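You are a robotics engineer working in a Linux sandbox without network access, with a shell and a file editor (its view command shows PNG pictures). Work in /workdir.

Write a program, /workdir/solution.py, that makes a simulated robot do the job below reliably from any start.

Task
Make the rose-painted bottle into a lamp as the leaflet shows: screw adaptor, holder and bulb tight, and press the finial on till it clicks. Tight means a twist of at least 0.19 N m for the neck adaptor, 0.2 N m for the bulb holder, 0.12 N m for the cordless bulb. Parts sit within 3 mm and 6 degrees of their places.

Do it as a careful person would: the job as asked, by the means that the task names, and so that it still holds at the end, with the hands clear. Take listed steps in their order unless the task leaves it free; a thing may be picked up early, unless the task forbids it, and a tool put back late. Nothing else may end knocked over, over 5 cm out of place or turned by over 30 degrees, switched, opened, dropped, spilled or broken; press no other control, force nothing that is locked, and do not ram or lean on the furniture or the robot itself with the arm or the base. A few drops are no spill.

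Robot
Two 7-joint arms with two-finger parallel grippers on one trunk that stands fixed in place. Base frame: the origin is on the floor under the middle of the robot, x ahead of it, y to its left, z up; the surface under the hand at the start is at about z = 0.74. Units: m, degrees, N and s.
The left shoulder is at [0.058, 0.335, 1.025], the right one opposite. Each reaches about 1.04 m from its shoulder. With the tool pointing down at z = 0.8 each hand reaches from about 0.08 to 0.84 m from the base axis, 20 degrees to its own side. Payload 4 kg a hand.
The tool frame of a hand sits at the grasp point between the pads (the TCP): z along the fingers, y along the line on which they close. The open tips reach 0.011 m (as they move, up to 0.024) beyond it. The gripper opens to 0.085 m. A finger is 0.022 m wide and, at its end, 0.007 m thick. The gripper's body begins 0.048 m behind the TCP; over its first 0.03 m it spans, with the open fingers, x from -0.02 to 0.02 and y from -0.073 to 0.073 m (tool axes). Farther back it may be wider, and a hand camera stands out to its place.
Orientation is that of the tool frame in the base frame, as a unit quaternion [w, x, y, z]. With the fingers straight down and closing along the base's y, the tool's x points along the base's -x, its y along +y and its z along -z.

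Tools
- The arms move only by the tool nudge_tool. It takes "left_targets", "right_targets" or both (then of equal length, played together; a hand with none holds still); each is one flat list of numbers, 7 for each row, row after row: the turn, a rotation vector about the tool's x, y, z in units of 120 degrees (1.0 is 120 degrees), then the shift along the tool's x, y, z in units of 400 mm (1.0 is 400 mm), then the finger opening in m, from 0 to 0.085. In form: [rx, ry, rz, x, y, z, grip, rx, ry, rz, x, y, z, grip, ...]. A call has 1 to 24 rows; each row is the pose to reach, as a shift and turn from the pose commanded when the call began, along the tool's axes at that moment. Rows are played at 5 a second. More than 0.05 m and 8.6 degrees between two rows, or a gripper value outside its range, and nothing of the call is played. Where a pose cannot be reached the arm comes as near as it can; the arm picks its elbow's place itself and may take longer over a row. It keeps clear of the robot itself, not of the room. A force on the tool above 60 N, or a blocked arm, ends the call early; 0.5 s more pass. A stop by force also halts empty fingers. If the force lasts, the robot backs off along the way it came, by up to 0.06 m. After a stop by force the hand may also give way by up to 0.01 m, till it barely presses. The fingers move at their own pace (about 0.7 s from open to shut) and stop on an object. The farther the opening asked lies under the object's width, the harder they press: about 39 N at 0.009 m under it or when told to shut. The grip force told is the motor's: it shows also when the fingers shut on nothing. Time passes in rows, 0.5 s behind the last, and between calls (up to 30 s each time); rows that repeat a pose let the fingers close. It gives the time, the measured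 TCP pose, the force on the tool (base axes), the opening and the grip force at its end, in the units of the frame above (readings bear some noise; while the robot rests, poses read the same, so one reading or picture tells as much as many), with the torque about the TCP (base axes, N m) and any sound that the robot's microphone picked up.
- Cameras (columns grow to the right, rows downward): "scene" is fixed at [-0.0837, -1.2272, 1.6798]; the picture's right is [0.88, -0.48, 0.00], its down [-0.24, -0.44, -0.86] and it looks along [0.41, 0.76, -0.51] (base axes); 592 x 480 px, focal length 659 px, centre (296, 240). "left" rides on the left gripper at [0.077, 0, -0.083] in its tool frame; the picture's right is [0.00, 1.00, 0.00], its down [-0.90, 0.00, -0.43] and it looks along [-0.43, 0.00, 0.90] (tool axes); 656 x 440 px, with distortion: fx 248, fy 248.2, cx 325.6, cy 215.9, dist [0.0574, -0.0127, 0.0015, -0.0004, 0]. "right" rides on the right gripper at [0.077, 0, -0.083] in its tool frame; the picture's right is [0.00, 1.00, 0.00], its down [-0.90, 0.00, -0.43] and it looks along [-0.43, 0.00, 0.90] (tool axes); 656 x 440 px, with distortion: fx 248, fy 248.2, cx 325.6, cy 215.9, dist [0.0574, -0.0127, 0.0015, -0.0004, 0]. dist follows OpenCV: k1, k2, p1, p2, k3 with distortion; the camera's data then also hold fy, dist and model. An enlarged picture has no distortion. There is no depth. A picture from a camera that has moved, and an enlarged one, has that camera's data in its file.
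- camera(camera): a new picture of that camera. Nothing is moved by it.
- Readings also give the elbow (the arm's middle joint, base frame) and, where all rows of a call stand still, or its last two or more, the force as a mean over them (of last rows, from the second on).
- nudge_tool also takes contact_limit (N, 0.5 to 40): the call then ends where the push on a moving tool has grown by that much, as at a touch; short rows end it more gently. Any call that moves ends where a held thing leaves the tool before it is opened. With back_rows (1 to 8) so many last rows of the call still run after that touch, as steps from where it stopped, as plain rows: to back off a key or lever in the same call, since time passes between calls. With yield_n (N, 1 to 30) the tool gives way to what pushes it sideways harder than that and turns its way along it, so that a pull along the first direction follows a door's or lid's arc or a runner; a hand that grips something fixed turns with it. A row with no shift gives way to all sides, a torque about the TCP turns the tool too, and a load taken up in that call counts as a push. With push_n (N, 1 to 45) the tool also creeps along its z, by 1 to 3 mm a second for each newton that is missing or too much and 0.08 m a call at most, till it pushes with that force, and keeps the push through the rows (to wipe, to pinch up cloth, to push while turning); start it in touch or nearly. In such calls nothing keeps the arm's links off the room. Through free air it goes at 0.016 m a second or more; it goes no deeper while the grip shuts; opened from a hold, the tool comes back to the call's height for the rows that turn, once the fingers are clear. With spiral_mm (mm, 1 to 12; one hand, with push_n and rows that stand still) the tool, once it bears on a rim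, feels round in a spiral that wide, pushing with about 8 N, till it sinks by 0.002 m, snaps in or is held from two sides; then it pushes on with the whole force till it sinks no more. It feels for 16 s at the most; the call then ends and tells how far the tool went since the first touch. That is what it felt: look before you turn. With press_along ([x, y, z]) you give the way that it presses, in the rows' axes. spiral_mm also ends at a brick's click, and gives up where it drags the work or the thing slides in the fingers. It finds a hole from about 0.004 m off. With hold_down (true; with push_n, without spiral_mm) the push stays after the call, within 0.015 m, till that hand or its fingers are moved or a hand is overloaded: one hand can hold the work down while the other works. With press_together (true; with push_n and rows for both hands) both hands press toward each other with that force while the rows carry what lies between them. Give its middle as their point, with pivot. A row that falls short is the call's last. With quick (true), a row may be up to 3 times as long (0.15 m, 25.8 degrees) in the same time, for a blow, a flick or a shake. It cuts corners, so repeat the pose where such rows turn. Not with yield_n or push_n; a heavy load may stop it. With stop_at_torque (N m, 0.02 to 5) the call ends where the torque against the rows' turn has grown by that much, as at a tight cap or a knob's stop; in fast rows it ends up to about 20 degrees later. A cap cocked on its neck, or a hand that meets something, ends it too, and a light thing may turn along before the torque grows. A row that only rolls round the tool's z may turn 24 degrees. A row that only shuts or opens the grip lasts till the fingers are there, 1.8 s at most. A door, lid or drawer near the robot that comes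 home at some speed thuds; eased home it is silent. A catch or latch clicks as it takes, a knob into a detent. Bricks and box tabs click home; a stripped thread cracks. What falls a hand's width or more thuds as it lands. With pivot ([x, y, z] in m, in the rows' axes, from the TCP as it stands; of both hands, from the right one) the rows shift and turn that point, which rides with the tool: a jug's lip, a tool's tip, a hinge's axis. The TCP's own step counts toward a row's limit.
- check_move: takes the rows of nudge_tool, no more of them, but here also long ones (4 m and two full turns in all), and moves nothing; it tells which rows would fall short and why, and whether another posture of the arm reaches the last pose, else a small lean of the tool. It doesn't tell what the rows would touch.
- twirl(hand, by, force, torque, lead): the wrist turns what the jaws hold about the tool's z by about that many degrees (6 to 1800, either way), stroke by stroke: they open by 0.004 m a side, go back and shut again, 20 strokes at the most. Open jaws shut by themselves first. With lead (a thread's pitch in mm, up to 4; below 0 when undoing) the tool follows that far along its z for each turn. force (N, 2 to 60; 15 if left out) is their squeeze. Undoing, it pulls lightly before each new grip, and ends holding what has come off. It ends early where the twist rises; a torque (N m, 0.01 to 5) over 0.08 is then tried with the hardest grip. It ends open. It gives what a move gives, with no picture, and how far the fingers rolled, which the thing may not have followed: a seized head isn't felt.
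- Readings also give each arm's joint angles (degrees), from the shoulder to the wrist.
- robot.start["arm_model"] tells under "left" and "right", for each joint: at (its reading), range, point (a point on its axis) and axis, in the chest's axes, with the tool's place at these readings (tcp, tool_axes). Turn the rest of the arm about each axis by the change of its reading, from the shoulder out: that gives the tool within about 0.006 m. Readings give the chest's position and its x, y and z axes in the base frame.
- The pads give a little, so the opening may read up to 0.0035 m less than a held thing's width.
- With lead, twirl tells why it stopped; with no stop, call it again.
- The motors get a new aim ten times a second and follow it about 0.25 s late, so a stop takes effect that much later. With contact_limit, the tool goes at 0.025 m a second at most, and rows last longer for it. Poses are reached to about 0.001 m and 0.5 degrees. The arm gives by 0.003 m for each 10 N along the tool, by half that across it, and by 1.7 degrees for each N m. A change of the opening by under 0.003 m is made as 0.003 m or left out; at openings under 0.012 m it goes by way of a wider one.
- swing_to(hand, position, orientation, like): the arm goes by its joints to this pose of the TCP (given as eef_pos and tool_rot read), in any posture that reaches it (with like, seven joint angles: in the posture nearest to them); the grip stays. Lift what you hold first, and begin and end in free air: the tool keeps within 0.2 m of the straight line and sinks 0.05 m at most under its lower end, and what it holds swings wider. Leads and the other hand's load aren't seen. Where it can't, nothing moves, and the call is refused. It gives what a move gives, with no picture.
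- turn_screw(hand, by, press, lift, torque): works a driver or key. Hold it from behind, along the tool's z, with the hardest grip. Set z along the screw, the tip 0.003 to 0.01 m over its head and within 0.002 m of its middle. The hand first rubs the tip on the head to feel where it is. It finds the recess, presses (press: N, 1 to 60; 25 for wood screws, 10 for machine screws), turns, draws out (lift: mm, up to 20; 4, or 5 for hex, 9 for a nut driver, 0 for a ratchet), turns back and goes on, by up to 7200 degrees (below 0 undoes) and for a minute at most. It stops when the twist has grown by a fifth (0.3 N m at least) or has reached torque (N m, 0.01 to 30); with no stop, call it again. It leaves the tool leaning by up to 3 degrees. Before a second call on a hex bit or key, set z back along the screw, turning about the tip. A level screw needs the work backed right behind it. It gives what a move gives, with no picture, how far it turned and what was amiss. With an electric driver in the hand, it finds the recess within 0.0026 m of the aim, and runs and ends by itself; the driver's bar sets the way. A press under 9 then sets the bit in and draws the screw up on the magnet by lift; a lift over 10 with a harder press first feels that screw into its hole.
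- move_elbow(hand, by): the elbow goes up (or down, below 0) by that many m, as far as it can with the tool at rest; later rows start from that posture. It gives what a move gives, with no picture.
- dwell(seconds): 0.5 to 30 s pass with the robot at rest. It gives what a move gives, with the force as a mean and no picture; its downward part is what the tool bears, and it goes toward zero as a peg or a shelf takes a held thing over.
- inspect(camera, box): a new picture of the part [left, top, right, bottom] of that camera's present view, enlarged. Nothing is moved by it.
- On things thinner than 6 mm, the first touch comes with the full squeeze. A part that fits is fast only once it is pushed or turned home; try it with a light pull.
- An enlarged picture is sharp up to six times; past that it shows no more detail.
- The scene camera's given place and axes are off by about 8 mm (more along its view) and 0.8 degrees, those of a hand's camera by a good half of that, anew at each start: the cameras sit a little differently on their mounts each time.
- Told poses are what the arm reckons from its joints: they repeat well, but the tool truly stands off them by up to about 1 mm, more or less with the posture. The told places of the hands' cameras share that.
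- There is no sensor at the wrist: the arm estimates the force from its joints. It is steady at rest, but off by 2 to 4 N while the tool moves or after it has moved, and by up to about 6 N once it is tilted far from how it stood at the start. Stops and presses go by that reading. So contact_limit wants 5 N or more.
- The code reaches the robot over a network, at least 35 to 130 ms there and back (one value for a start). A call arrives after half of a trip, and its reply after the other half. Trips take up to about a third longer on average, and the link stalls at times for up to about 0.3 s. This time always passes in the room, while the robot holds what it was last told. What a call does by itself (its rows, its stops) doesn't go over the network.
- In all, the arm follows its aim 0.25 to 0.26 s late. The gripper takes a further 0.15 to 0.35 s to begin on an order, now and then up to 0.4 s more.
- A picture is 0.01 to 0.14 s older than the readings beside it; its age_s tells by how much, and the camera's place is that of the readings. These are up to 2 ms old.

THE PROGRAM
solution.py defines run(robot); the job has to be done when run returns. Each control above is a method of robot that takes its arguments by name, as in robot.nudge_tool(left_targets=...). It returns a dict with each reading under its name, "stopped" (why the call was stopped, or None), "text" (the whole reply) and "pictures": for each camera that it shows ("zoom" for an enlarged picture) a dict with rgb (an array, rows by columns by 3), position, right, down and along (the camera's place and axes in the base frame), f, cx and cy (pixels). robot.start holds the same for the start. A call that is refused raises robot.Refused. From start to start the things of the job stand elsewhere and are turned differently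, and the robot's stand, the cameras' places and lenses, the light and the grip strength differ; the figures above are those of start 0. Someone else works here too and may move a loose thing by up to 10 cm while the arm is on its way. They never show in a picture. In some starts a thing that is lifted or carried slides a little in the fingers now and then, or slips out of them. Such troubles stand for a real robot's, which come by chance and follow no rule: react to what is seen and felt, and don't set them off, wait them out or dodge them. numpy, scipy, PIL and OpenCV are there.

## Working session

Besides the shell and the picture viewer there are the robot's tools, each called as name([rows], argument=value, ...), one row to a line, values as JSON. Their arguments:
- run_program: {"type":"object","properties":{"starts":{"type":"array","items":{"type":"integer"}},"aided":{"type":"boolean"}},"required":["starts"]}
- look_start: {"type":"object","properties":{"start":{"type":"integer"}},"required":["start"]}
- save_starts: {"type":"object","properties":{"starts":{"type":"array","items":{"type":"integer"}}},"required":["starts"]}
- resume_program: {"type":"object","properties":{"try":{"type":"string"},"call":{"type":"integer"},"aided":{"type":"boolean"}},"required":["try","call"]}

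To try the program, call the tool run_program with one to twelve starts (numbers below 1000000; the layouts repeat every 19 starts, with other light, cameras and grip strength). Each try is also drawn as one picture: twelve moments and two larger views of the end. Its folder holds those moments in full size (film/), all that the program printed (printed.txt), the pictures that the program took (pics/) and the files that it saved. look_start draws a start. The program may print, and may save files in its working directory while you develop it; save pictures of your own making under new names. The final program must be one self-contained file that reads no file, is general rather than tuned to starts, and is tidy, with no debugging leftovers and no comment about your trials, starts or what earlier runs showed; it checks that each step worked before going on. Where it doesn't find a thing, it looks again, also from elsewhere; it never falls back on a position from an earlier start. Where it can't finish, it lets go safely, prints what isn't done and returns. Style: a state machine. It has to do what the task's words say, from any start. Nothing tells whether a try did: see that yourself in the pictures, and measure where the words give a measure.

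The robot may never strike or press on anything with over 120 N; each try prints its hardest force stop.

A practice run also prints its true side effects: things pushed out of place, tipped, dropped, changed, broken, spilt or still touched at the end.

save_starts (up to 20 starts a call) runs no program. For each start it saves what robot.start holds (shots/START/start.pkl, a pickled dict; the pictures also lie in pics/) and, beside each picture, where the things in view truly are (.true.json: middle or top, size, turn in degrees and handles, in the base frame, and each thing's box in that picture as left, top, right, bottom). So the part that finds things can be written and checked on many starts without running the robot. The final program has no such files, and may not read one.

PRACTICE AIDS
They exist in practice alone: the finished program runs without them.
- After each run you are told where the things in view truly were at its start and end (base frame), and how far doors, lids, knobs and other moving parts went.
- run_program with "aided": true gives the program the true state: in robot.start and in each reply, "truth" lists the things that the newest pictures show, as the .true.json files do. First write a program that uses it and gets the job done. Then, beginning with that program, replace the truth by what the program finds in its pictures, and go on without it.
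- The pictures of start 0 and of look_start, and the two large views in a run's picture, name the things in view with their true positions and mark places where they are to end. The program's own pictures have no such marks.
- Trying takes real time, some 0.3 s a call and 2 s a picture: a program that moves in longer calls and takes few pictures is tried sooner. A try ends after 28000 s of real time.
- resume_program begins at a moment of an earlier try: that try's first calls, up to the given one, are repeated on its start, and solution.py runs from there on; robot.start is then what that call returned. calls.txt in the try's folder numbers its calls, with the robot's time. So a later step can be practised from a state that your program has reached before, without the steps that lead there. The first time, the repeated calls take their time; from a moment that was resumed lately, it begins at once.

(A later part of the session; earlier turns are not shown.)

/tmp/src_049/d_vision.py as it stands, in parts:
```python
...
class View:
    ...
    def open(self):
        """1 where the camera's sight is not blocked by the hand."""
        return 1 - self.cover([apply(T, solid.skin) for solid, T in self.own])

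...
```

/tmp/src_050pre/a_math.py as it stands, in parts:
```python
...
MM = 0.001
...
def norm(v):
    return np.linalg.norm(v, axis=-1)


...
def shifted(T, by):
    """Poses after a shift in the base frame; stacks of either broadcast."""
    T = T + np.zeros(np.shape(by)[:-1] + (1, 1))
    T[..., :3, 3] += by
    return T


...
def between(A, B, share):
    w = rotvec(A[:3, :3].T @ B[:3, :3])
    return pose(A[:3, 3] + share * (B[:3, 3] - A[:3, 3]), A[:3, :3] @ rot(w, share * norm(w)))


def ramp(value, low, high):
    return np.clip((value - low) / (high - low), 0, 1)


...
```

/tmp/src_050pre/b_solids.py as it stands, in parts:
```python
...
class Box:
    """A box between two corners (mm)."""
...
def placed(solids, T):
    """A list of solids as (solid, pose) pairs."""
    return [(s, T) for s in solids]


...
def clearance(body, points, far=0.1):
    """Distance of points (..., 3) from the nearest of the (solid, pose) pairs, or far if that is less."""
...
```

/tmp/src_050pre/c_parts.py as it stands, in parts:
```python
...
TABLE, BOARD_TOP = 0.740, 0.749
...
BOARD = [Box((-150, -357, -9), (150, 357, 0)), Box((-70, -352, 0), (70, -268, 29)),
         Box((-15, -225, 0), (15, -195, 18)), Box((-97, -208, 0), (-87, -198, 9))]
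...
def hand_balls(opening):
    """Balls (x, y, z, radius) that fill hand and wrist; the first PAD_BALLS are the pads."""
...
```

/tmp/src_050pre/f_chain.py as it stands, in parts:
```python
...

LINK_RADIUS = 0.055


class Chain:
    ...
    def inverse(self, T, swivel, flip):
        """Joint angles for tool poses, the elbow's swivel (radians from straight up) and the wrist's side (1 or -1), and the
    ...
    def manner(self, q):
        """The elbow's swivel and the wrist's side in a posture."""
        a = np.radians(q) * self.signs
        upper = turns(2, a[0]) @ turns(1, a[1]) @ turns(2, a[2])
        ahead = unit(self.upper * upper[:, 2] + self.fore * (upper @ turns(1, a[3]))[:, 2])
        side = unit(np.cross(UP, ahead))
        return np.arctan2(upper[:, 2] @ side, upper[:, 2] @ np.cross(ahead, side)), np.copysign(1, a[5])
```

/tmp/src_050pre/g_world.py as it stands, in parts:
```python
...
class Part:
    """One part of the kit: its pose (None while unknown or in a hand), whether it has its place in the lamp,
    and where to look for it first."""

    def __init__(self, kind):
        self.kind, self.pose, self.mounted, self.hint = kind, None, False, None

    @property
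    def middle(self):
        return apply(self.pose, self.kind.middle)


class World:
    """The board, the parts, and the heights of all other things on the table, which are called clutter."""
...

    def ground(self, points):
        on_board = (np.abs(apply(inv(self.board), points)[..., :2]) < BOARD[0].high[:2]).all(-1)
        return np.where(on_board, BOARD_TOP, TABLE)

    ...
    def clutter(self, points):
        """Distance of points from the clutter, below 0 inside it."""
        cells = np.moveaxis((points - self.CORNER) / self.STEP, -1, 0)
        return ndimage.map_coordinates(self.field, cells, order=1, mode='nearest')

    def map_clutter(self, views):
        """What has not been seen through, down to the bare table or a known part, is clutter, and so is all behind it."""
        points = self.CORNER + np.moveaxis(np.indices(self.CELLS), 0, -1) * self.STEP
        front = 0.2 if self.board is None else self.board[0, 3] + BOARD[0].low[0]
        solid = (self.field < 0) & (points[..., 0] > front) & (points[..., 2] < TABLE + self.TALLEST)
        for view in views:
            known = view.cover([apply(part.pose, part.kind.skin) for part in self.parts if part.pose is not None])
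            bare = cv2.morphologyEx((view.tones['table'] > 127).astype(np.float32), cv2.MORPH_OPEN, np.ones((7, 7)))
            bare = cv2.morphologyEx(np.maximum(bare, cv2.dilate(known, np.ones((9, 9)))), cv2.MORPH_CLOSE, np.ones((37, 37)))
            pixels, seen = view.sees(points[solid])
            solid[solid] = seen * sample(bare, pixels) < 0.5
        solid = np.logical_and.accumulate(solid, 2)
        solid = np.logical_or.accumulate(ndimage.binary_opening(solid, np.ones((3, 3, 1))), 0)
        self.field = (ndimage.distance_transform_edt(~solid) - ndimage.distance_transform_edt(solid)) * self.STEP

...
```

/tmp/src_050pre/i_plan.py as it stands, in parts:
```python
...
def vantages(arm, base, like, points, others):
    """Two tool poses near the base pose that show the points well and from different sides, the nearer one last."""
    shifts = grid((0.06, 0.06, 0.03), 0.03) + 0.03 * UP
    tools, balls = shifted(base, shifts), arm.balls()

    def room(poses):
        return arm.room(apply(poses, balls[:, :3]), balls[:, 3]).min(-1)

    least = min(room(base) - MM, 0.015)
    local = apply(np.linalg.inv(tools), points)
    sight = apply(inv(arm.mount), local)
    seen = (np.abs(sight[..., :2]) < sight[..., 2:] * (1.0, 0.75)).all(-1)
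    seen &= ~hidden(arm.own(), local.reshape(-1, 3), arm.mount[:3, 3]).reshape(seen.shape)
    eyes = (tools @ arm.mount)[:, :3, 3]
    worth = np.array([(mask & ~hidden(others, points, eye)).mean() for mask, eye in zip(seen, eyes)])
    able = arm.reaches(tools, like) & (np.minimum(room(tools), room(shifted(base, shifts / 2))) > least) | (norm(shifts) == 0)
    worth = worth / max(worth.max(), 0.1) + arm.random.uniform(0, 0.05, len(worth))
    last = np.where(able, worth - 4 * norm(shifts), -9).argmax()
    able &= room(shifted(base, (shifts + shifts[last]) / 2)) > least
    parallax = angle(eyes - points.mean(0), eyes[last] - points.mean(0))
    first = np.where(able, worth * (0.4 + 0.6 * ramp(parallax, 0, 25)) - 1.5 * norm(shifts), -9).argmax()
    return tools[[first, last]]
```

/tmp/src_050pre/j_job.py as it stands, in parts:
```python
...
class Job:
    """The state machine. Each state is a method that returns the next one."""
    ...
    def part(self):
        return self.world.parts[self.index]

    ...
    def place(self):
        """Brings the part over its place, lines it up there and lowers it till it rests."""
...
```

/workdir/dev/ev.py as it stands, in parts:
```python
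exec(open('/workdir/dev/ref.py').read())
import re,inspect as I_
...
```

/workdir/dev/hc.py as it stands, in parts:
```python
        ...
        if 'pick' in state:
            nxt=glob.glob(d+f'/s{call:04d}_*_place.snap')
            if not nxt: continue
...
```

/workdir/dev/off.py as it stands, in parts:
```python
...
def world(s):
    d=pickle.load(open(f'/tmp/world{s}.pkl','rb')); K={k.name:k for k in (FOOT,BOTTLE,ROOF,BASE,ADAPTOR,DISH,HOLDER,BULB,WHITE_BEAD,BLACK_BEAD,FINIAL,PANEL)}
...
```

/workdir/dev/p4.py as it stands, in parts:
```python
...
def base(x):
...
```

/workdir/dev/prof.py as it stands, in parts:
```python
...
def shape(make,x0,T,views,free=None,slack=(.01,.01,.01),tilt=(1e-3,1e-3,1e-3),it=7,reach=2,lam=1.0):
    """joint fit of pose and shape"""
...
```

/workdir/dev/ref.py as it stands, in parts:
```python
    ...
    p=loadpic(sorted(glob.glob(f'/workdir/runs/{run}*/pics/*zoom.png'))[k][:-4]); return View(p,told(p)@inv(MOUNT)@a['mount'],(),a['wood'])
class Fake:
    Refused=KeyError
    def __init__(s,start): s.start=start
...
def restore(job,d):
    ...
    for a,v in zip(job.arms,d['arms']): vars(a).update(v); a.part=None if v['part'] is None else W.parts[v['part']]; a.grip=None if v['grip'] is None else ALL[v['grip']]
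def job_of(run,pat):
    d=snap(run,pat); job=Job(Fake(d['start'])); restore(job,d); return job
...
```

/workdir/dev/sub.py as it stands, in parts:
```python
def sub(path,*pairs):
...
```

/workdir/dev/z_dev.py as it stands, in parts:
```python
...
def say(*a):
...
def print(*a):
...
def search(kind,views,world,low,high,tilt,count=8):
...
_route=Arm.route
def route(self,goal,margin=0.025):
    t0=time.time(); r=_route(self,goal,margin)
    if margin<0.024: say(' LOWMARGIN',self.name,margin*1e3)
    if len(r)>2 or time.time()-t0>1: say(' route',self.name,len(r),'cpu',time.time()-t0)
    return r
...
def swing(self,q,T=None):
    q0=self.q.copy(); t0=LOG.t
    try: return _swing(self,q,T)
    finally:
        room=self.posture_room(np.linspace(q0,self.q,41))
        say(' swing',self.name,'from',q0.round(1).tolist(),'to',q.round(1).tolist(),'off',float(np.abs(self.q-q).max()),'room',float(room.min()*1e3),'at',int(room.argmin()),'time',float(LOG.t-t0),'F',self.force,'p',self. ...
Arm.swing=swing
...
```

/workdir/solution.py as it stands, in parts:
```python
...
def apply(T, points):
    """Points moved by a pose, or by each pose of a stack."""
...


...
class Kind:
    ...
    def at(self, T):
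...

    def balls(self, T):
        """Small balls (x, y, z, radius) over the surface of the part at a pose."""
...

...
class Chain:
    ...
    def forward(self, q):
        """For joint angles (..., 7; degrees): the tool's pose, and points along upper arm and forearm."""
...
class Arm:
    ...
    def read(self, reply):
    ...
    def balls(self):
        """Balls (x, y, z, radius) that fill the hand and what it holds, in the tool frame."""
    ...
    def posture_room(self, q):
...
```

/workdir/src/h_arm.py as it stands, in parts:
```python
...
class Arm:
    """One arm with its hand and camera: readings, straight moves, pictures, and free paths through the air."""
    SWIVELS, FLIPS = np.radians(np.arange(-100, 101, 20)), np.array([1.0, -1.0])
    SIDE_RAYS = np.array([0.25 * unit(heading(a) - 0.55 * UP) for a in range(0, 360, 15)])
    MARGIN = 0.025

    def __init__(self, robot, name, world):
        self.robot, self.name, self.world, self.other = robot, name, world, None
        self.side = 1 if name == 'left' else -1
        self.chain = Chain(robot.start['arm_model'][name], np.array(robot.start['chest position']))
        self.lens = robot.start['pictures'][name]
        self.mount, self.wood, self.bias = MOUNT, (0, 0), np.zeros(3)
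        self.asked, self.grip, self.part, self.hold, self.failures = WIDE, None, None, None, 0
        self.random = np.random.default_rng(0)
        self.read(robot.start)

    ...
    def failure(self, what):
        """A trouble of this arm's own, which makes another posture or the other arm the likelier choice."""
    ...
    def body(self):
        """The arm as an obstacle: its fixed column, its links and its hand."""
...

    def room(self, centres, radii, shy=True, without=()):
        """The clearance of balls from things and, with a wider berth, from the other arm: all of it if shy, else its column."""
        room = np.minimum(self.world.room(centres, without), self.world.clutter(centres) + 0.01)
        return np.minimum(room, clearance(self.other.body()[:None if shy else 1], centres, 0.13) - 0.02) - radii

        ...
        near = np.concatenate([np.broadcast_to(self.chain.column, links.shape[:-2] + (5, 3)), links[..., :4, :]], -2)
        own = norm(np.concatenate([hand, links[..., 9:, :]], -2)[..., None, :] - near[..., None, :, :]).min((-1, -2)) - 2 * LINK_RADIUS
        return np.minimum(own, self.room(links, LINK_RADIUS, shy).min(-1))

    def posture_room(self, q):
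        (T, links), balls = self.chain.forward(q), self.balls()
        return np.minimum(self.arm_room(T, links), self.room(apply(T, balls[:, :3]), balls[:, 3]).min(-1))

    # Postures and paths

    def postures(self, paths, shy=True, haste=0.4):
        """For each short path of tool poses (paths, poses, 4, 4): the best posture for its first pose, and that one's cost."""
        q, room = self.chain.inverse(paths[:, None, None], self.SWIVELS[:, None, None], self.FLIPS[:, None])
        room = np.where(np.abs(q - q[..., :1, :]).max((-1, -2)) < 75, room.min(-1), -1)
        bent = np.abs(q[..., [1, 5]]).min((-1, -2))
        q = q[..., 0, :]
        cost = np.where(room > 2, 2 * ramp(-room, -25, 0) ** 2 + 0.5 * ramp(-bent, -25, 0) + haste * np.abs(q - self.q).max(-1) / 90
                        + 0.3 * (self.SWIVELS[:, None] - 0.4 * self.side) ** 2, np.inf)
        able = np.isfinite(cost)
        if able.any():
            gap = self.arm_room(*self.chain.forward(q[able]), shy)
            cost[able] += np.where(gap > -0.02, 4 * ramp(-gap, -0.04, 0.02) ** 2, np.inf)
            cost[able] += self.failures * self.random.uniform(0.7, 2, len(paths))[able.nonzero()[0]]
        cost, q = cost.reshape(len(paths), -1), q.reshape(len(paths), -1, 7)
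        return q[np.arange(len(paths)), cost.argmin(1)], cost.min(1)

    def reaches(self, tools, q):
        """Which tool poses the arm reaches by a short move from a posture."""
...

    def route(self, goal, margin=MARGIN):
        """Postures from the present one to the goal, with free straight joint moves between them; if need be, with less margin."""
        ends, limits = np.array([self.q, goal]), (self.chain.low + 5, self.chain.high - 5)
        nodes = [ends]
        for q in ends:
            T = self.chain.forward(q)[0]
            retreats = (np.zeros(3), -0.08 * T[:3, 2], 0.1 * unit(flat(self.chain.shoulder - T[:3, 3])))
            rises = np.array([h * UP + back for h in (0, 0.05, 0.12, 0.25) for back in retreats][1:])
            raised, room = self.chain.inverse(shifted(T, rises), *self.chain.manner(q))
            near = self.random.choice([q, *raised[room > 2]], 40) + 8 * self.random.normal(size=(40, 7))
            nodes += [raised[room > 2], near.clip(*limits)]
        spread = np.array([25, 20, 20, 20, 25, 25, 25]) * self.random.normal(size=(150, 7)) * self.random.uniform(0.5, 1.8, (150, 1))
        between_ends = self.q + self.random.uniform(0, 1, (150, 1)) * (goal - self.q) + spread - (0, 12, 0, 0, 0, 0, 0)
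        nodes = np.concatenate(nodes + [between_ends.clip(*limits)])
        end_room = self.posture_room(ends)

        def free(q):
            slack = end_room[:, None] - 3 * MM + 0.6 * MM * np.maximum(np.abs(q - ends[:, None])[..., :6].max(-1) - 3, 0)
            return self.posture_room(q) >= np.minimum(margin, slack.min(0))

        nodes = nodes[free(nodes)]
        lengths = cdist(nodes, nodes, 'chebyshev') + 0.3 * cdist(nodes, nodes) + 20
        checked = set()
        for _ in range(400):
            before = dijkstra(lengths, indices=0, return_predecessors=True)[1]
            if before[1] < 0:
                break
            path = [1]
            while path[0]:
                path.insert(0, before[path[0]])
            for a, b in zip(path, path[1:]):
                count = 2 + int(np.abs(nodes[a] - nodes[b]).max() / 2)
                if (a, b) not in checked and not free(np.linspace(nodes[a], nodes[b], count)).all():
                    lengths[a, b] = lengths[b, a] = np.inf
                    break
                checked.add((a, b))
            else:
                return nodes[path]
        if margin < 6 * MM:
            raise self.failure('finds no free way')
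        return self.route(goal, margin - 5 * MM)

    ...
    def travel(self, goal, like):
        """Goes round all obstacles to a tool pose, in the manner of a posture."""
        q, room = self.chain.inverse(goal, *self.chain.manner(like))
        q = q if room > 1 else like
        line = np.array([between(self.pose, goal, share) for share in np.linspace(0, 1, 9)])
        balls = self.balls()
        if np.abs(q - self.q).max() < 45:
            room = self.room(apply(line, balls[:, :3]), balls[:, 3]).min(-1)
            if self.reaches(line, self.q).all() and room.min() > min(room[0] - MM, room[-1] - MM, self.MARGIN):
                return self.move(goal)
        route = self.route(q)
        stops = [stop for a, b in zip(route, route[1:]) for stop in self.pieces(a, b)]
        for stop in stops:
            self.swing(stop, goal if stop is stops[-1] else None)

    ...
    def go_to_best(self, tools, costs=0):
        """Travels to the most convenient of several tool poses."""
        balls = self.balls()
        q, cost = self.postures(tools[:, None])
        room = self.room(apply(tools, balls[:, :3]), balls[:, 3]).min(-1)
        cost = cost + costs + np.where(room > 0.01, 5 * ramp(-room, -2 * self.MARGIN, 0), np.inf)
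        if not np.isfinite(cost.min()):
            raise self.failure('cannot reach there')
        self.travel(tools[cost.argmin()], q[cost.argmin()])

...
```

resume_program(try="050_start210", call=426, aided=false)

```text
start 210: the program ran to its end; ended at 791 s after 1 calls; force stops 0; side effects: lamp bulb is still touched; picture: runs/052_start210/film.png
truly, at the start (base frame, m): lamp foot middle [0.436, -0.058, 0.763], turned 81.0 degrees; lamp bottle middle [0.615, 0.251, 0.824], turned -33.0 degrees; brass dish middle [0.591, -0.343, 0.753], turned -116.0 degrees; wooden bead middle [0.356, 0.17, 0.755], turned -144.0 degrees; wooden bead middle [0.539, -0.268, 0.755], turned 15.0 degrees; wooden bead middle [0.319, -0.043, 0.747], turned 47.0 degrees; shade base middle [0.549, 0.138, 0.758], turned 109.0 degrees; shade panel middle [0.431, -0.365, 0.796], turned -90.0 degrees; shade panel middle [0.467, -0.365, 0.796], turned -90.0 degrees; shade panel middle [0.503, -0.365, 0.796], turned -90.0 degrees; shade panel middle [0.539, -0.365, 0.796], turned -90.0 degrees; shade roof middle [0.422, 0.282, 0.769], turned 36.0 degrees; neck adaptor middle [0.352, -0.268, 0.756], turned -101.0 degrees; bulb holder middle [0.587, -0.118, 0.766], turned 81.0 degrees; cordless bulb middle [0.52, -0.501, 0.753], turned 68.0 degrees; finial middle [0.458, 0.043, 0.759], turned 135.0 degrees
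truly, at the end (base frame, m): lamp foot middle [0.436, -0.058, 0.763], turned 81.0 degrees; lamp bottle middle [0.436, -0.059, 0.836], turned -106.0 degrees; brass dish middle [0.437, -0.059, 0.92], turned -87.0 degrees; wooden bead middle [0.436, -0.058, 0.957], turned -157.0 degrees; wooden bead middle [0.436, -0.058, 0.944], turned 24.0 degrees; wooden bead middle [0.436, -0.058, 0.931], turned 1.0 degrees; shade base middle [0.436, -0.058, 0.972], turned 104.0 degrees; shade panel middle [0.431, -0.365, 0.796], turned -90.0 degrees; shade panel middle [0.467, -0.365, 0.796], turned -90.0 degrees; shade panel middle [0.503, -0.365, 0.796], turned -90.0 degrees; shade panel middle [0.539, -0.365, 0.796], turned -90.0 degrees; shade roof middle [0.422, 0.282, 0.769], turned 36.0 degrees; neck adaptor middle [0.436, -0.059, 0.938], turned 118.0 degrees; bulb holder middle [0.436, -0.059, 0.984], turned 60.0 degrees; cordless bulb middle [0.4, -0.471, 0.907], turned 130.0 degrees; finial middle [0.458, 0.043, 0.759], turned 135.0 degrees
t 790.6
right_joint angles [-10.4, 24.5, -22.9, 115.8, -132.5, -66.6, 1.6]
right_eef_pos [0.3954, -0.4649, 0.9273]
right_tool_rot [-0.159, -0.35, 0.884, -0.266]
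right_ft_force [0.0, -0.6, 1.3]
left_joint angles [-100.1, 24.3, -93.4, 92.1, 24.3, 89.7, -13.7]
left_eef_pos [0.3308, 0.5204, 1.1013]
```

```bash
cd /workdir && cp /tmp/final_050.py solution.py && cat > /tmp/a.py <<'EOF'
exec(open('/workdir/dev/ev.py').read())
np.set_printoptions(precision=3,suppress=True,linewidth=200)
job=job_of('051_start210','s0425*'); a=job.arms[0]
q0=np.array([-10.4, 24.5, -22.9, 115.8, -132.5, -66.6, 1.6]); q1=np.array([53,28,-41,106,-110,-92,45.])
Q=np.linspace(q0,q1,17); T,links=a.chain.forward(Q); b=a.balls()
lamp=sum((p.kind.at(p.pose) for p in job.world.parts if p.mounted),[])
r=clearance(lamp,apply(T,b[:,:3]))-b[:,3]
end=a.posture_room(Q[-1:])[0]
for k in range(17): print(k,T[k,:3,3],'lamp mm',round(r[k].min()*1e3,1),'ball',(b[r[k].argmin()]*1e3).round(),'allowed',round(min(25,end*1e3-3+0.6*max(np.abs(Q[k]-q1)[:6].max()-3,0)),1))
EOF
python /tmp/a.py; sed -n 1,200p src/b_solids.py | grep -n "def clearance" -A22; grep -n "\.room(\|arm_room\|posture_room\|TRUNK" src/*.py dev/z_dev.py
```

```text
0 [ 0.395 -0.465  0.927] lamp mm 48.0 ball [   0.    0. -150.   52.] allowed 22.9
1 [ 0.409 -0.443  0.934] lamp mm 48.0 ball [   0.    0. -150.   52.] allowed 20.6
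2 [ 0.422 -0.418  0.94 ] lamp mm 48.0 ball [   0.    0. -150.   52.] allowed 18.2
3 [ 0.433 -0.393  0.947] lamp mm 48.0 ball [   0.    0. -150.   52.] allowed 15.8
4 [ 0.442 -0.366  0.954] lamp mm 48.0 ball [   0.    0. -150.   52.] allowed 13.4
5 [ 0.45  -0.338  0.961] lamp mm 48.0 ball [   0.    0. -150.   52.] allowed 11.1
6 [ 0.455 -0.308  0.969] lamp mm 48.0 ball [   0.    0. -150.   52.] allowed 8.7
7 [ 0.458 -0.278  0.976] lamp mm 48.0 ball [   0.    0. -150.   52.] allowed 6.3
8 [ 0.459 -0.247  0.984] lamp mm 45.5 ball [-42.   0. -92.  20.] allowed 3.9
9 [ 0.457 -0.216  0.992] lamp mm 30.2 ball [-42.   0. -92.  20.] allowed 1.6
10 [ 0.452 -0.184  1.001] lamp mm 31.0 ball [-42.   0. -92.  20.] allowed -0.8
11 [ 0.445 -0.153  1.009] lamp mm 33.1 ball [-11. -26. -23.  10.] allowed -3.2
12 [ 0.435 -0.121  1.018] lamp mm 12.0 ball [-31.   1.  23.   5.] allowed -5.6
13 [ 0.423 -0.09   1.027] lamp mm 6.2 ball [-31.   1.  23.   5.] allowed -8.0
14 [ 0.407 -0.06   1.036] lamp mm 5.8 ball [-14.   4.  29.   5.] allowed -10.3
15 [ 0.389 -0.031  1.045] lamp mm 20.9 ball [-14.   4.  29.   5.] allowed -12.7
16 [ 0.368 -0.003  1.054] lamp mm 41.7 ball [-31.   1.  23.   5.] allowed -13.3
158:def clearance(body, points, far=0.1):
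159-    """Distance of points (..., 3) from the nearest of the (solid, pose) pairs, or far if that is less."""
160-    shape, points = points.shape[:-1], points.reshape(-1, 3)
161-    out, low, high = np.full(len(points), far), points.min(0, initial=9), points.max(0, initial=-9)
162-    for solid, T in body:
163-        middle = apply(T, (solid.low + solid.high) / 2)
164-        if norm(middle - middle.clip(low, high)) < norm(solid.high - solid.low) / 2 + far:
165-            local = apply(inv(T), points)
166-            near = ((local > solid.low - far) & (local < solid.high + far)).all(-1)
167-            if near.any():
168-                out[near] = np.minimum(out[near], solid.distance(local[near]))
169-    return out.reshape(shape)
src/e_find.py:142:            gap = world.room(apply(found.pose, kind.skin)).min()
src/g_world.py:18:    TRUNK = placed([Box((-400, -120, 0), (70, 120, 2000))], np.eye(4))
src/g_world.py:38:        return np.minimum(clearance(self.body(without) + self.TRUNK, points), points[..., 2] - TABLE)
src/h_arm.py:181:        room = np.minimum(self.world.room(centres, without), self.world.clutter(centres) + 0.01)
src/h_arm.py:184:    def arm_room(self, T, links, shy=True):
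src/h_arm.py:189:        return np.minimum(own, self.room(links, LINK_RADIUS, shy).min(-1))
src/h_arm.py:191:    def posture_room(self, q):
src/h_arm.py:193:        return np.minimum(self.arm_room(T, links), self.room(apply(T, balls[:, :3]), balls[:, 3]).min(-1))
src/h_arm.py:207:            gap = self.arm_room(*self.chain.forward(q[able]), shy)
src/h_arm.py:233:        end_room = self.posture_room(ends)
src/h_arm.py:237:            return self.posture_room(q) >= np.minimum(margin, slack.min(0))
src/h_arm.py:275:            room = self.room(apply(line, balls[:, :3]), balls[:, 3]).min(-1)
src/h_arm.py:300:        room = self.room(apply(tools, balls[:, :3]), balls[:, 3]).min(-1)
src/i_plan.py:56:    able = (world.room(apply(tools, shut[:, :3]), without) - shut[:, 3]).min(-1, initial=1) > 0.6 * MM
src/i_plan.py:58:    tight = (world.room(centres, without) - balls[:, 3] - 0.02 * behind).min(-1, initial=1)
src/i_plan.py:59:    ample = ((world.room(centres + 5 * MM * UP, without) - balls[:, 3]) / (5 * MM + 0.1 * behind)).min(-1, initial=1)
src/i_plan.py:86:    gap = world.room(apply(part.pose, part.kind.skin), [part]).min()
src/i_plan.py:123:        return arm.room(apply(poses, balls[:, :3]), balls[:, 3]).min(-1)
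src/j_job.py:529:            if arm.room(apply(arm.pose @ arm.hold, arm.part.kind.skin), 0, False).min() < 5 * MM:
dev/z_dev.py:94:        room=self.posture_room(np.linspace(q0,self.q,41))
```

```bash
cd /workdir && cp -r src /tmp/src_050 && cat dev/prof.py | head -20 && python - <<'EOF'
exec(open('dev/sub.py').read())
sub('src/g_world.py',
("""    TRUNK = placed([Box((-400, -120, 0), (70, 120, 2000))], np.eye(4))
""",""),
("clearance(self.body(without) + self.TRUNK, points)","clearance(self.body(without), points)"),
("""    def ground(self, points):""","""    @property
    def front(self):
        \"\"\"How far ahead of the robot the board begins.\"\"\"
        return 0.2 if self.board is None else self.board[0, 3] + BOARD[0].low[0]

    def ground(self, points):"""),
("""        front = 0.2 if self.board is None else self.board[0, 3] + BOARD[0].low[0]
        solid = (self.field < 0) & (points[..., 0] > front)""","""        solid = (self.field < 0) & (points[..., 0] > self.front)"""))
sub('src/f_chain.py',("LINK_RADIUS = 0.055\n","LINK_RADIUS = 0.055\nTRUNK = placed([Box((-400, -120, 0), (70, 120, 2000))], np.eye(4))\n"))
s=open('src/h_arm.py').read()
a=s.index("    def room(self, centres"); b=s.index("    # Postures and paths")
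s=s[:a]+'''    def room(self, centres, radii, shy=True):
        """Three clearances of a set of balls: from known things, from clutter and from the robot itself.
        The other arm gets a wider berth: all of it if shy, else its column."""
        robot = np.minimum(clearance(TRUNK, centres), clearance(self.other.body()[:None if shy else 1], centres, 0.13) - 0.02)
        return np.stack([(room - radii).min(-1) for room in (self.world.room(centres), self.world.clutter(centres) + 0.01, robot)], -1)

    def hand_room(self, T):
        balls = self.balls()
        return self.room(apply(T, balls[:, :3]), balls[:, 3])

    def arm_room(self, T, links, shy=True):
        """The clearances of the links; the last also keeps wrist and hand from the arm's own column and upper arm."""
        hand = apply(T, [(0, 0, -0.02), (0, 0, -0.1), (0.06, 0, -0.11), (0, 0, -0.19)])
        near = np.concatenate([np.broadcast_to(self.chain.column, links.shape[:-2] + (5, 3)), links[..., :4, :]], -2)
        own = norm(np.concatenate([hand, links[..., 9:, :]], -2)[..., None, :] - near[..., None, :, :]).min((-1, -2)) - 2 * LINK_RADIUS
        room = self.room(links, LINK_RADIUS, shy)
        room[..., -1] = np.minimum(room[..., -1], own)
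        return room

    def posture_room(self, q):
        """The clearances of hand and links, kept apart so that a tight one never excuses another."""
        T, links = self.chain.forward(q)
        return np.concatenate([self.hand_room(T), self.arm_room(T, links)], -1)

'''+s[b:]
open('src/h_arm.py','w').write(s)
sub('src/h_arm.py',
("    MARGIN = 0.025\n","""    MARGIN = 0.025
    # For paths, the most careful first: the clearance to keep (mm), and how fast it has to grow from a tight end (mm a degree).
    CARES = (30, 2.0), (25, 1.2), (25, 0.6), (20, 0.6), (15, 0.6), (10, 0.6), (5, 0.6)
"""),
("""            cost[able] += np.where(gap > -0.02, 4 * ramp(-gap, -0.04, 0.02) ** 2, np.inf)""",
 """            cost[able] += np.where((gap > (0, -0.02, -0.02)).all(-1), 4 * ramp(-gap.min(-1), -0.04, 0.02) ** 2, np.inf)"""),
('''    def route(self, goal, margin=MARGIN):
        """Postures from the present one to the goal, with free straight joint moves between them; if need be, with less margin."""
        ends, limits = np.array([self.q, goal]), (self.chain.low + 5, self.chain.high - 5)
        nodes = [ends]
''','''    def waypoints(self, ends):
        """Postures for a path: its two ends, some drawn back from them, and some in between."""
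        nodes, limits = [ends], (self.chain.low + 5, self.chain.high - 5)
'''),
('''        between_ends = self.q + self.random.uniform(0, 1, (150, 1)) * (goal - self.q) + spread - (0, 12, 0, 0, 0, 0, 0)
        nodes = np.concatenate(nodes + [between_ends.clip(*limits)])
        end_room = self.posture_room(ends)

        def free(q):
            slack = end_room[:, None] - 3 * MM + 0.6 * MM * np.maximum(np.abs(q - ends[:, None])[..., :6].max(-1) - 3, 0)
            return self.posture_room(q) >= np.minimum(margin, slack.min(0))

        nodes = nodes[free(nodes)]
''','''        between_ends = ends[0] + self.random.uniform(0, 1, (150, 1)) * (ends[1] - ends[0]) + spread - (0, 12, 0, 0, 0, 0, 0)
        return np.concatenate(nodes + [between_ends.clip(*limits)])

    def route(self, goal, cares=CARES):
        """Postures from the present one to the goal, with free straight joint moves between them. A load stays over the table."""
        ends, (margin, growth) = np.array([self.q, goal]), MM * np.array(cares[0])
        end_room = self.posture_room(ends)
        brink = min(self.world.front, *self.chain.forward(ends)[0][:, 0, 3]) - 0.01 if self.part and len(cares) > 3 else -np.inf

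        def free(q):
            slack = end_room[:, None] - 3 * MM + growth * np.maximum(np.abs(q - ends[:, None])[..., :6].max(-1, keepdims=True) - 3, 0)
            return (self.posture_room(q) >= np.minimum(margin, slack.min(0))).all(-1) & (self.chain.forward(q)[0][:, 0, 3] > brink)

        nodes = self.waypoints(ends)
        nodes = nodes[free(nodes)]
'''),
('''        if margin < 6 * MM:
            raise self.failure('finds no free way')
        return self.route(goal, margin - 5 * MM)''','''        if len(cares) == 1:
            raise self.failure('finds no free way')
        return self.route(goal, cares[1:])'''),
('''        balls = self.balls()
        if np.abs(q - self.q).max() < 45:
            room = self.room(apply(line, balls[:, :3]), balls[:, 3]).min(-1)
            if self.reaches(line, self.q).all() and room.min() > min(room[0] - MM, room[-1] - MM, self.MARGIN):
''','''        if np.abs(q - self.q).max() < 45:
            room = self.hand_room(line)
            if self.reaches(line, self.q).all() and (room > np.minimum(room[[0, -1]].min(0) - MM, self.MARGIN)).all():
'''),
('''        balls = self.balls()
        q, cost = self.postures(tools[:, None])
        room = self.room(apply(tools, balls[:, :3]), balls[:, 3]).min(-1)
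''','''        q, cost = self.postures(tools[:, None])
        room = self.hand_room(tools).min(-1)
'''))
sub('src/i_plan.py',
("tight = (world.room(centres, without) - balls[:, 3] - 0.02 * behind).min(-1, initial=1)",
 "tight = (np.minimum(world.room(centres, without), clearance(TRUNK, centres)) - balls[:, 3] - 0.02 * behind).min(-1, initial=1)"),
('''    tools, balls = shifted(base, shifts), arm.balls()

    def room(poses):
        return arm.room(apply(poses, balls[:, :3]), balls[:, 3]).min(-1)

    least = min(room(base) - MM, 0.015)
''','''    tools = shifted(base, shifts)

    def room(poses):
        q = arm.chain.inverse(poses, *arm.chain.manner(like))[0]
        return np.concatenate([arm.hand_room(poses), arm.arm_room(*arm.chain.forward(q))], -1)

    def clear(poses):
        return (room(poses) > np.minimum(room(base) - MM, 0.015)).all(-1)

'''),
("(np.minimum(room(tools), room(shifted(base, shifts / 2))) > least) |","clear(tools) & clear(shifted(base, shifts / 2)) |"),
("able &= room(shifted(base, (shifts + shifts[last]) / 2)) > least","able &= clear(shifted(base, (shifts + shifts[last]) / 2))"))
sub('dev/z_dev.py',
("""def route(self,goal,margin=0.025):
    t0=time.time(); r=_route(self,goal,margin)
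    if margin<0.024: say(' LOWMARGIN',self.name,margin*1e3)""","""def route(self,goal,cares=Arm.CARES):
    t0=time.time(); r=_route(self,goal,cares)
    if cares!=Arm.CARES: say(' LOWMARGIN',self.name,cares[0])"""),
("'room',float(room.min()*1e3),'at',int(room.argmin())","'room',(room.min(0)*1e3).round().tolist(),'at',int(room[:,0].argmin())"))
EOF
ls runs | grep -E "^04[67]" | head -3; ls runs/046_start100/*.snap | wc -l; nproc
```

```text
exec(open('/workdir/dev/off.py').read())
FIX={'right':fixT([-5.3,9.3,-0.7,-1.6,4.3,-6.0]),'left':fixT([0.9,-5.1,2.1,-3.5,1.0,-0.8])}
def V(n):
    p=loadpic(f'/workdir/runs/005_start0/pics/{n:03d}_zoom'); h='right' if n<44 else 'left'
    return View(p,told(p)@FIX[h])
def shape(make,x0,T,views,free=None,slack=(.01,.01,.01),tilt=(1e-3,1e-3,1e-3),it=7,reach=2,lam=1.0):
    """joint fit of pose and shape"""
    x=np.array(x0,float); free=list(range(len(x))) if free is None else free
    f=fit(placed(make(x),np.eye(4)),T,views,slack,tilt,reach=4*MM,passes=12); T=f.pose; C0=[v.camera.copy() for v in views]; D=np.zeros((len(views),3))
    for k in range(it):
        rows=[]
        body=make(x)
        for iv,v in enumerate(views):
            v.camera=shifted(C0[iv],-D[iv])
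            eye=apply(inv(T),v.camera[:3,3])
            pts,nrm,rim=contour(placed(body,T),v,[],600)
            px=v.project(pts); loc=apply(inv(v.camera),pts); sc=v.f/loc[:,2]
            w=np.maximum(1.2,(reach*0.5**k)*MM*sc)
            off,st=find_edges(v,px,nrm,w)
            lever=np.c_[nrm,-(nrm*loc[:,:2]).sum(1)/loc[:,2]]@v.camera[:3,:3].T*sc[:,None]
046_start100
046_start101
046_start102
59
2
```

```bash
cd /workdir && head -12 dev/off.py && cat > dev/routes.py <<'EOF'
"""routes.py SRCDIR OUT : plans the first moves of many snapshots with a kinematic stand-in and notes clearances"""
import sys,glob,pickle,zlib,time,os
exec('\n\n'.join(open(f).read() for f in sorted(glob.glob(sys.argv[1]+'/*.py'))))
src=open('/workdir/dev/ref.py').read()
exec(src[src.index('class Fake'):src.index('def job_of')])
class Stop(Exception): pass
REC=[]; CUR={}
def things(arm,T):
    b=arm.balls(); c=apply(T,b[:,:3]); return (np.minimum(clearance(arm.world.body(),c),c[...,2]-TABLE)-b[:,3]).min(-1)
def swing(self,q,T=None):
    CUR['T'].append(self.chain.forward(np.linspace(self.q,q,25))[0]); self.q=q; self.pose=self.chain.forward(q)[0] if T is None else T; CUR['n']+=1
def move(self,goal,**k):
    CUR['T'].append(np.array([between(self.pose,goal,s) for s in np.linspace(0,1,15)])); self.q=self.chain.inverse(goal,*self.chain.manner(self.q))[0]; self.pose=goal
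_travel=Arm.travel; _route=Arm.route
def route(self,*a): CUR['level']+=1; return _route(self,*a)
def travel(self,goal,like):
    CUR.update(T=[],level=0,n=0); t0=time.time(); _travel(self,goal,like); T=np.concatenate(CUR['T']); r=things(self,T); p=T[:,:3,3]
    far=np.minimum(norm(p-p[0]),norm(p-p[-1]))>0.04; front=self.world.board[0,3]-0.15
    REC.append(dict(name=NAME,held=self.part is not None,level=CUR['level'],n=CUR['n'],cpu=time.time()-t0,mid=r[far].min(initial=0.1),dip=r.min()-min(r[0],r[-1]),low=r.min(),out=min(front,p[0,0],p[-1,0])-p[:,0].min(),length=norm(np.diff(p,axis=0)).sum(),top=p[:,2].max()))
def opening(self,o): self.asked=self.opening=o
def stop(*a,**k): raise Stop
Arm.swing,Arm.move,Arm.travel,Arm.route,Arm.set_opening,Arm.look,Job.refit=swing,move,travel,route,opening,lambda *a:None,stop
files=[f for r in ('046','047','051') for f in sorted(glob.glob(f'/workdir/runs/{r}_*/s*.snap')) if f.endswith(('place.snap','pick.snap','screw.snap'))]
files=[f for k,f in enumerate(files) if 'place' in f or 'screw' in f or k%2]
for f in files:
    NAME=f[14:]; d=pickle.loads(zlib.decompress(open(f,'rb').read())); job=Job(Fake(d['start'])); restore(job,d)
    try: getattr(job,d['state'])()
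    except Stop: pass
    except Trouble as e: REC.append(dict(name=NAME,trouble=str(e)))
pickle.dump(REC,open(sys.argv[2],'wb'))
EOF
(OMP_NUM_THREADS=1 timeout 560 python dev/routes.py /tmp/src_050 /tmp/old.pkl & OMP_NUM_THREADS=1 timeout 560 python dev/routes.py src /tmp/new.pkl; wait); ls -la /tmp/old.pkl /tmp/new.pkl
```

```text
import glob,pickle,json,time,sys,os
for f in sorted(glob.glob('/workdir/src/*.py')): exec(compile(open(f).read(),f,'exec'))
np.set_printoptions(precision=4, suppress=True, linewidth=170)
def told(p): return pose(p['position'],Rotation.from_matrix(np.array([p['right'],p['down'],p['along']]).T).as_matrix())
NOM=pose((0.0768,0,-0.0824),Rotation.from_matrix(np.array([[0,1,0],[-0.9030,0,-0.4296],[-0.4296,0,0.9030]]).T).as_matrix())
def fixT(x): return pose(np.array(x[3:6])*MM,Rotation.from_rotvec(np.array(x[:3])*1e-3).as_matrix())
def survey_log(s): return pickle.load(open(glob.glob(f'/workdir/runs/0[01][089]_start{s}/log.pkl')[-1],'rb'))
def loadpic(path):
    p=json.load(open(path+'.json')); p['rgb']=cv2.imread(path+'.png')[...,::-1].copy(); return p
def overlay(view,body,others=(),img=None,col=(255,0,0),gamma=1.0,count=500):
    im=(255*(view.rgb/255.)**gamma).astype(np.uint8) if img is None else img
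    pts,n,rim=contour(body,view,others,count)
-rw-r--r-- 1 agent agent 254341 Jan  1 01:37 /tmp/old.pkl
ls: cannot access '/tmp/new.pkl': No such file or directory
```

```bash
cd /workdir && pgrep -af routes.py; cat > dev/routes_cmp.py <<'EOF'
import pickle,sys,numpy as np,collections
for f in sys.argv[1:]:
    R=pickle.load(open(f,'rb')); bad=[r for r in R if 'trouble' in r]; R=[r for r in R if 'trouble' not in r]
    print(f,len(R),'troubles',[(r['name'],r['trouble']) for r in bad][:12],len(bad))
    print(' levels',sorted(collections.Counter(r['level'] for r in R).items()),'cpu mean',round(np.mean([r['cpu'] for r in R]),2),'max',round(max(r['cpu'] for r in R),1),'swings',sum(r['n'] for r in R))
    for held in (True,False):
        S=[r for r in R if r['held']==held]; mid=np.array([r['mid'] for r in S])*1e3; low=np.array([r['low'] for r in S])*1e3; dip=np.array([r['dip'] for r in S])*1e3
        print(' held',held,len(S),'mid<',{t:int((mid<t).sum()) for t in (0,5,10,15,20,25)},'low<',{t:int((low<t).sum()) for t in (0,3,5,10)},'dip&low',int(((dip<-4)&(low<15)).sum()),'out>',{t:sum(r['out']>t/1e3 for r in S) for t in (15,30,60)},'len',round(np.mean([r['length'] for r in S]),3),'top>1.15',sum(r['top']>1.15 for r in S))
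        print('   worst',[(r['name'][4:-5],round(r['mid']*1e3),r['level']) for r in sorted(S,key=lambda r:r['mid'])[:5]])
EOF
python dev/routes_cmp.py /tmp/old.pkl; (OMP_NUM_THREADS=1 nohup python dev/routes.py src /tmp/new.pkl > /tmp/new.log 2>&1 &) ; sleep 560; ls /tmp/new.pkl
```

```text
/tmp/old.pkl 1481 troubles [] 0
 levels [(0, 573), (1, 904), (2, 3), (5, 1)] cpu mean 0.1 max 13.4 swings 1859
 held True 796 mid< {0: 4, 5: 14, 10: 35, 15: 67, 20: 100, 25: 133} low< {0: 31, 3: 51, 5: 61, 10: 193} dip&low 6 out> {15: np.int64(27), 30: np.int64(23), 60: np.int64(13)} len 0.267 top>1.15 85
   worst [('start210/s0425_8_place', -9, 1), ('start112/s0426_8_place', -7, 1), ('start123/s0624_10_place', -4, 1), ('start101/s0576_10_place', -2, 1), ('start101/s0602_10_place', 1, 0)]
 held False 685 mid< {0: 0, 5: 1, 10: 2, 15: 10, 20: 26, 25: 95} low< {0: 1, 3: 2, 5: 2, 10: 8} dip&low 6 out> {15: np.int64(16), 30: np.int64(14), 60: np.int64(6)} len 0.443 top>1.15 115
   worst [('start104/s0131_1_pick', 1, 1), ('start108/s0103_1_screw', 8, 1), ('start123/s0466_8_pick', 10, 5), ('start104/s0551_8_screw', 11, 2), ('start104/s0170_1_screw', 12, 1)]ls: cannot access '/tmp/new.pkl': No such file or directory
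```

```bash
cd /workdir && for i in $(seq 56); do [ -f /tmp/new.pkl ] && break; sleep 10; done; cat /tmp/new.log; python dev/routes_cmp.py /tmp/new.pkl
```

```text
/tmp/new.pkl 1481 troubles [] 0
 levels [(0, 565), (1, 907), (2, 1), (3, 3), (4, 1), (5, 2), (6, 2)] cpu mean 0.19 max 29.6 swings 1967
 held True 796 mid< {0: 0, 5: 10, 10: 30, 15: 59, 20: 87, 25: 119} low< {0: 28, 3: 49, 5: 59, 10: 186} dip&low 1 out> {15: np.int64(1), 30: np.int64(1), 60: np.int64(1)} len 0.278 top>1.15 106
   worst [('start101/s0602_10_place', 1, 0), ('start110/s0664_11_place', 2, 0), ('start110/s0624_10_place', 2, 0), ('start101/s0602_10_place', 2, 0), ('start129/s0607_11_place', 2, 0)]
 held False 685 mid< {0: 0, 5: 0, 10: 0, 15: 1, 20: 15, 25: 59} low< {0: 1, 3: 1, 5: 1, 10: 8} dip&low 1 out> {15: np.int64(18), 30: np.int64(14), 60: np.int64(7)} len 0.452 top>1.15 125
   worst [('start104/s0464_7_screw', 14, 6), ('start103/s0461_8_screw', 15, 0), ('start103/s0383_7_screw', 15, 0), ('start100/s0251_4_pick', 15, 1), ('start104/s0593_9_pick', 16, 3)]
```

```bash
cd /workdir && cat > dev/hops.py <<'EOF'
"""hops.py SRCDIR : dense clearance of the held part on the way to its hover pose"""
s=open('/workdir/dev/routes.py').read(); exec(s[:s.index('files=[f for r')])
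np.set_printoptions(precision=1,suppress=True,linewidth=200)
LEGS=[]
_t=Arm.travel
def dense(arm,T):
    sk=arm.part.kind.skin; b=hand_balls(arm.opening); body=arm.world.body()
    return np.minimum(clearance(body,apply(T@arm.hold,sk)).min(-1),(clearance(body,apply(T,b[:,:3]))-b[:,3]).min(-1))
def travel(self,goal,like):
    _t(self,goal,like)
    if self.part: T=np.concatenate(CUR['T']); T=T[norm(T[:,:3,3]-T[0,:3,3])>0.0]; LEGS.append((T,CUR['level']))
Arm.travel=travel
_v=Job.views
def views(self,arm,part,base,like,points=None):
    CUR['base']=base; return _v(self,arm,part,base,like,points)
Job.views=views
out=[]
for f in [f for r in ('046','047','051') for f in sorted(glob.glob(f'/workdir/runs/{r}_*/s*place.snap'))]:
    NAME=f[14:]; d=pickle.loads(zlib.decompress(open(f,'rb').read())); job=Job(Fake(d['start'])); restore(job,d); LEGS.clear()
    if len(sys.argv)>2 and job.part.kind.name not in sys.argv[2].split(','): continue
    try: job.place()
    except Stop: pass
    except Trouble as e: print(NAME,e); continue
    arm=job.arm; base=CUR['base']; ends=[(T[-1,:3,3]-base[:3,3])*1e3 for T,_ in LEGS if len(T)]
    LEGS.append((np.array([between(arm.pose,base,s) for s in np.linspace(0,1,25)]),0))
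    rs=[]
    for T,l in LEGS:
        if len(T): r=dense(arm,T); near=norm(T[:,:3,3]-base[:3,3])<0.12; rs.append(r[near].min(initial=0.1)*1e3)
    out.append((min(rs)-dense(arm,base[None])[0]*1e3,min(rs),NAME[4:-11],job.part.kind.name,dense(arm,base[None])[0]*1e3,np.array(rs),ends))
for o in sorted(out,key=lambda o:o[1])[:22]: print(o[2],o[3],'base',round(o[4],1),'legs',o[5],*o[6])
for name in sorted({o[3] for o in out}):
    m=np.array([o[1] for o in out if o[3]==name]); b=np.array([o[4] for o in out if o[3]==name]); print(name,len(m),'least',np.percentile(m,[0,10,50]),'base',np.percentile(b,[0,10,50]))
EOF
OMP_NUM_THREADS=1 timeout 560 python dev/hops.py src
```

```text
start106/s0601_10 panel base 3.7 legs [2.6 2.6 3.7] [60. 30. 60.] [0. 0. 0.]
start110/s0712_12 panel base 3.7 legs [9.4 3.3 2.7] [ 60. -60.   0.] [30. 30. 30.]
start110/s0664_11 panel base 3.7 legs [15.3  2.8  3.7] [-60.  60.  60.] [0. 0. 0.]
start110/s0624_10 panel base 3.7 legs [15.8  2.8  3.7] [60. 60. 60.] [0. 0. 0.]
start207/s0665_12 panel base 3.7 legs [7.  4.4 2.8] [ 60. -60.   0.] [  0. -30.   0.]
start207/s0655_12 panel base 3.7 legs [48.   4.5  2.8] [ 60. -60.   0.] [  0. -30.   0.]
start129/s0607_11 panel base 3.7 legs [15.9  2.8  3.7] [-60.  60.  60.] [0. 0. 0.]
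start129/s0562_10 panel base 3.7 legs [15.9  2.8  3.7] [60. 60. 60.] [0. 0. 0.]
start101/s0602_10 panel base 3.7 legs [3.4 3.1 3.7] [ 60. -30.  60.] [0. 0. 0.]
start101/s0587_10 panel base 3.7 legs [8.6 3.1 3.7] [ 60. -30.  30.] [0. 0. 0.]
start128/s0676_12 panel base 3.7 legs [48.   6.2  3.1] [ 60. -60.  -0.] [30.  0.  0.]
start105/s0552_10 panel base 3.7 legs [17.9  3.2  3.7] [ 60. -60.  60.] [0. 0. 0.]
start101/s0684_12 panel base 3.7 legs [48.  12.5  3.2] [-30. -60.   0.] [ 30. -30.  30.]
start105/s0563_10 panel base 3.7 legs [3.7 3.2 3.7] [ 60. -60.  60.] [0. 0. 0.]
start210/s0624_12 panel base 3.7 legs [48.   9.5  3.2] [ 60. -60.  -0.] [30.  0. 30.]
start110/s0702_12 panel base 3.7 legs [3.3 3.3 3.7] [30. 60. 60.] [60.  0. 30.]
start118/s0653_12 panel base 3.7 legs [48.  11.   3.3] [-30. -60.  -0.] [-30.  -0.  30.]
start104/s0648_10 panel base 3.7 legs [41.7 11.2  3.3] [-30. -60.  -0.] [-30.  -0.  30.]
start103/s0631_12 panel base 3.7 legs [48.   5.6  3.3] [-30. -60.  -0.] [-30.   0.   0.]
start116/s0625_12 panel base 3.7 legs [48.  11.6  3.4] [ 60. -60.   0.] [  0. -30.  30.]
start116/s0589_11 panel base 3.7 legs [48.  11.8  3.4] [-30. -60.  -0.] [-30.   0.  30.]
start129/s0644_12 panel base 3.7 legs [3.5 3.5 3.7] [30. 60. 60.] [60.  0. 30.]
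black bead 50 least [12. 12. 12.] base [12. 12. 12.]
bottle 26 least [ 5.9 12.  12. ] base [12.3 12.3 12.3]
bulb 28 least [ 9.5 12.8 12.8] base [12.8 12.8 12.8]
bulb holder 26 least [10.2 11.7 12. ] base [12. 12. 12.]
dish 24 least [11. 12. 12.] base [12. 12. 12.]
finial 25 least [10.8 12.  12. ] base [12. 12. 12.]
neck adaptor 26 least [5.5 7.7 9.4] base [6.5 8.3 9.6]
panel 113 least [2.6 3.2 3.7] base [3.7 3.7 3.7]
roof 26 least [13.3 13.3 13.3] base [13.3 13.3 13.3]
shade base 30 least [ 6.8 11.6 12. ] base [12. 12. 12.]
white bead 24 least [12. 12. 12.] base [12. 12. 12.]
```

```bash
cd /workdir && cat runs/04[67]_*/printed.txt runs/05[01]_*/printed.txt | grep -E "slid|slipped" | sed 's/^\[[^]]*\] //' | sort | uniq -c | sort -k3n; for f in runs/04[67]_*/log.txt runs/051_*/log.txt; do grep -E " hold panel" $f | python -c "
import sys,re,numpy as np
for l in sys.stdin:
    m=re.search(r'moved \[(.*?)\] turned \[(.*?)\]',l); d=np.array(m[1].split(),float); t=np.array(m[2].split(),float)
    if np.linalg.norm(d)>2: print('$f'[9:17],l[:l.index(']')+1],d,t)
"; done
```

```text
      1 step 1: it slid in the hand
      2 step 1: it slipped out of the hand
      2 step 2: it slid in the hand
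      1 step 4: it slid in the hand
      2 step 6: it slid in the hand
      1 step 7: it slipped out of the hand
      5 step 7: it slid in the hand
      1 step 8: it slipped out of the hand
      2 step 8: it slid in the hand
      4 step 9: it slid in the hand
      4 step 10: it slid in the hand
      8 step 11: it slid in the hand
      1 step 12: it slipped out of the hand
      4 step 12: it slid in the hand
      2 step 13: it slipped out of the hand
      3 step 13: it slid in the hand
      2 step 14: it slid in the hand
      2 step 14: it slipped out of the hand
      1 step 15: it slid in the hand
start101 [587 1143s] [ 5.12  0.24 -2.66] [-0.07  2.72 -0.21]
start101 [601 1162s] [-1.84 -0.09  6.01] [-0.23  1.17 -0.01]
start105 [562 1090s] [-0.09  0.01  4.65] [ 0.08 -0.01 -0.1 ]
start107 [680 1239s] [-2.65  0.12  4.75] [ 0.13 -0.54 -0.16]
start108 [515 1032s] [-0.74  0.01  2.33] [-0.03  0.02 -0.02]
start108 [627 1178s] [-2.23  0.05  9.  ] [ 0.3   0.88 -0.18]
start109 [595 1144s] [ 2.18 -0.27  4.33] [ 0.01 -1.2   0.2 ]
start109 [608 1157s] [-2.52  0.13  5.97] [ 0.26  0.93 -0.07]
start109 [662 1221s] [ 0.16 -0.16  2.48] [ 0.37 -0.04  0.17]
start110 [566 1123s] [ 4.13 -0.31 -2.11] [-0.24  0.62  0.21]
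start110 [581 1142s] [-2.34  0.24  7.5 ] [0.14 1.42 0.01]
start110 [711 1299s] [-0.07 -0.03  3.94] [-0.17 -0.13  0.29]
start111 [603 1133s] [ 0.41 -0.05  2.25] [ 0.04  0.3  -0.06]
start113 [599 1075s] [-0.38 -0.05  8.51] [ 0.02 -0.26  0.04]
start115 [608 1188s] [ 0.06 -0.08  3.02] [0.05 0.04 0.05]
start115 [618 1200s] [-0.02 -0.01  5.31] [ 0.   -0.02  0.13]
start123 [624 1319s] [-0.58  0.55  4.52] [-0.58  0.03 -0.28]
start207 [664 1239s] [0.99 0.04 7.4 ] [-0.16  1.12  0.12]
```

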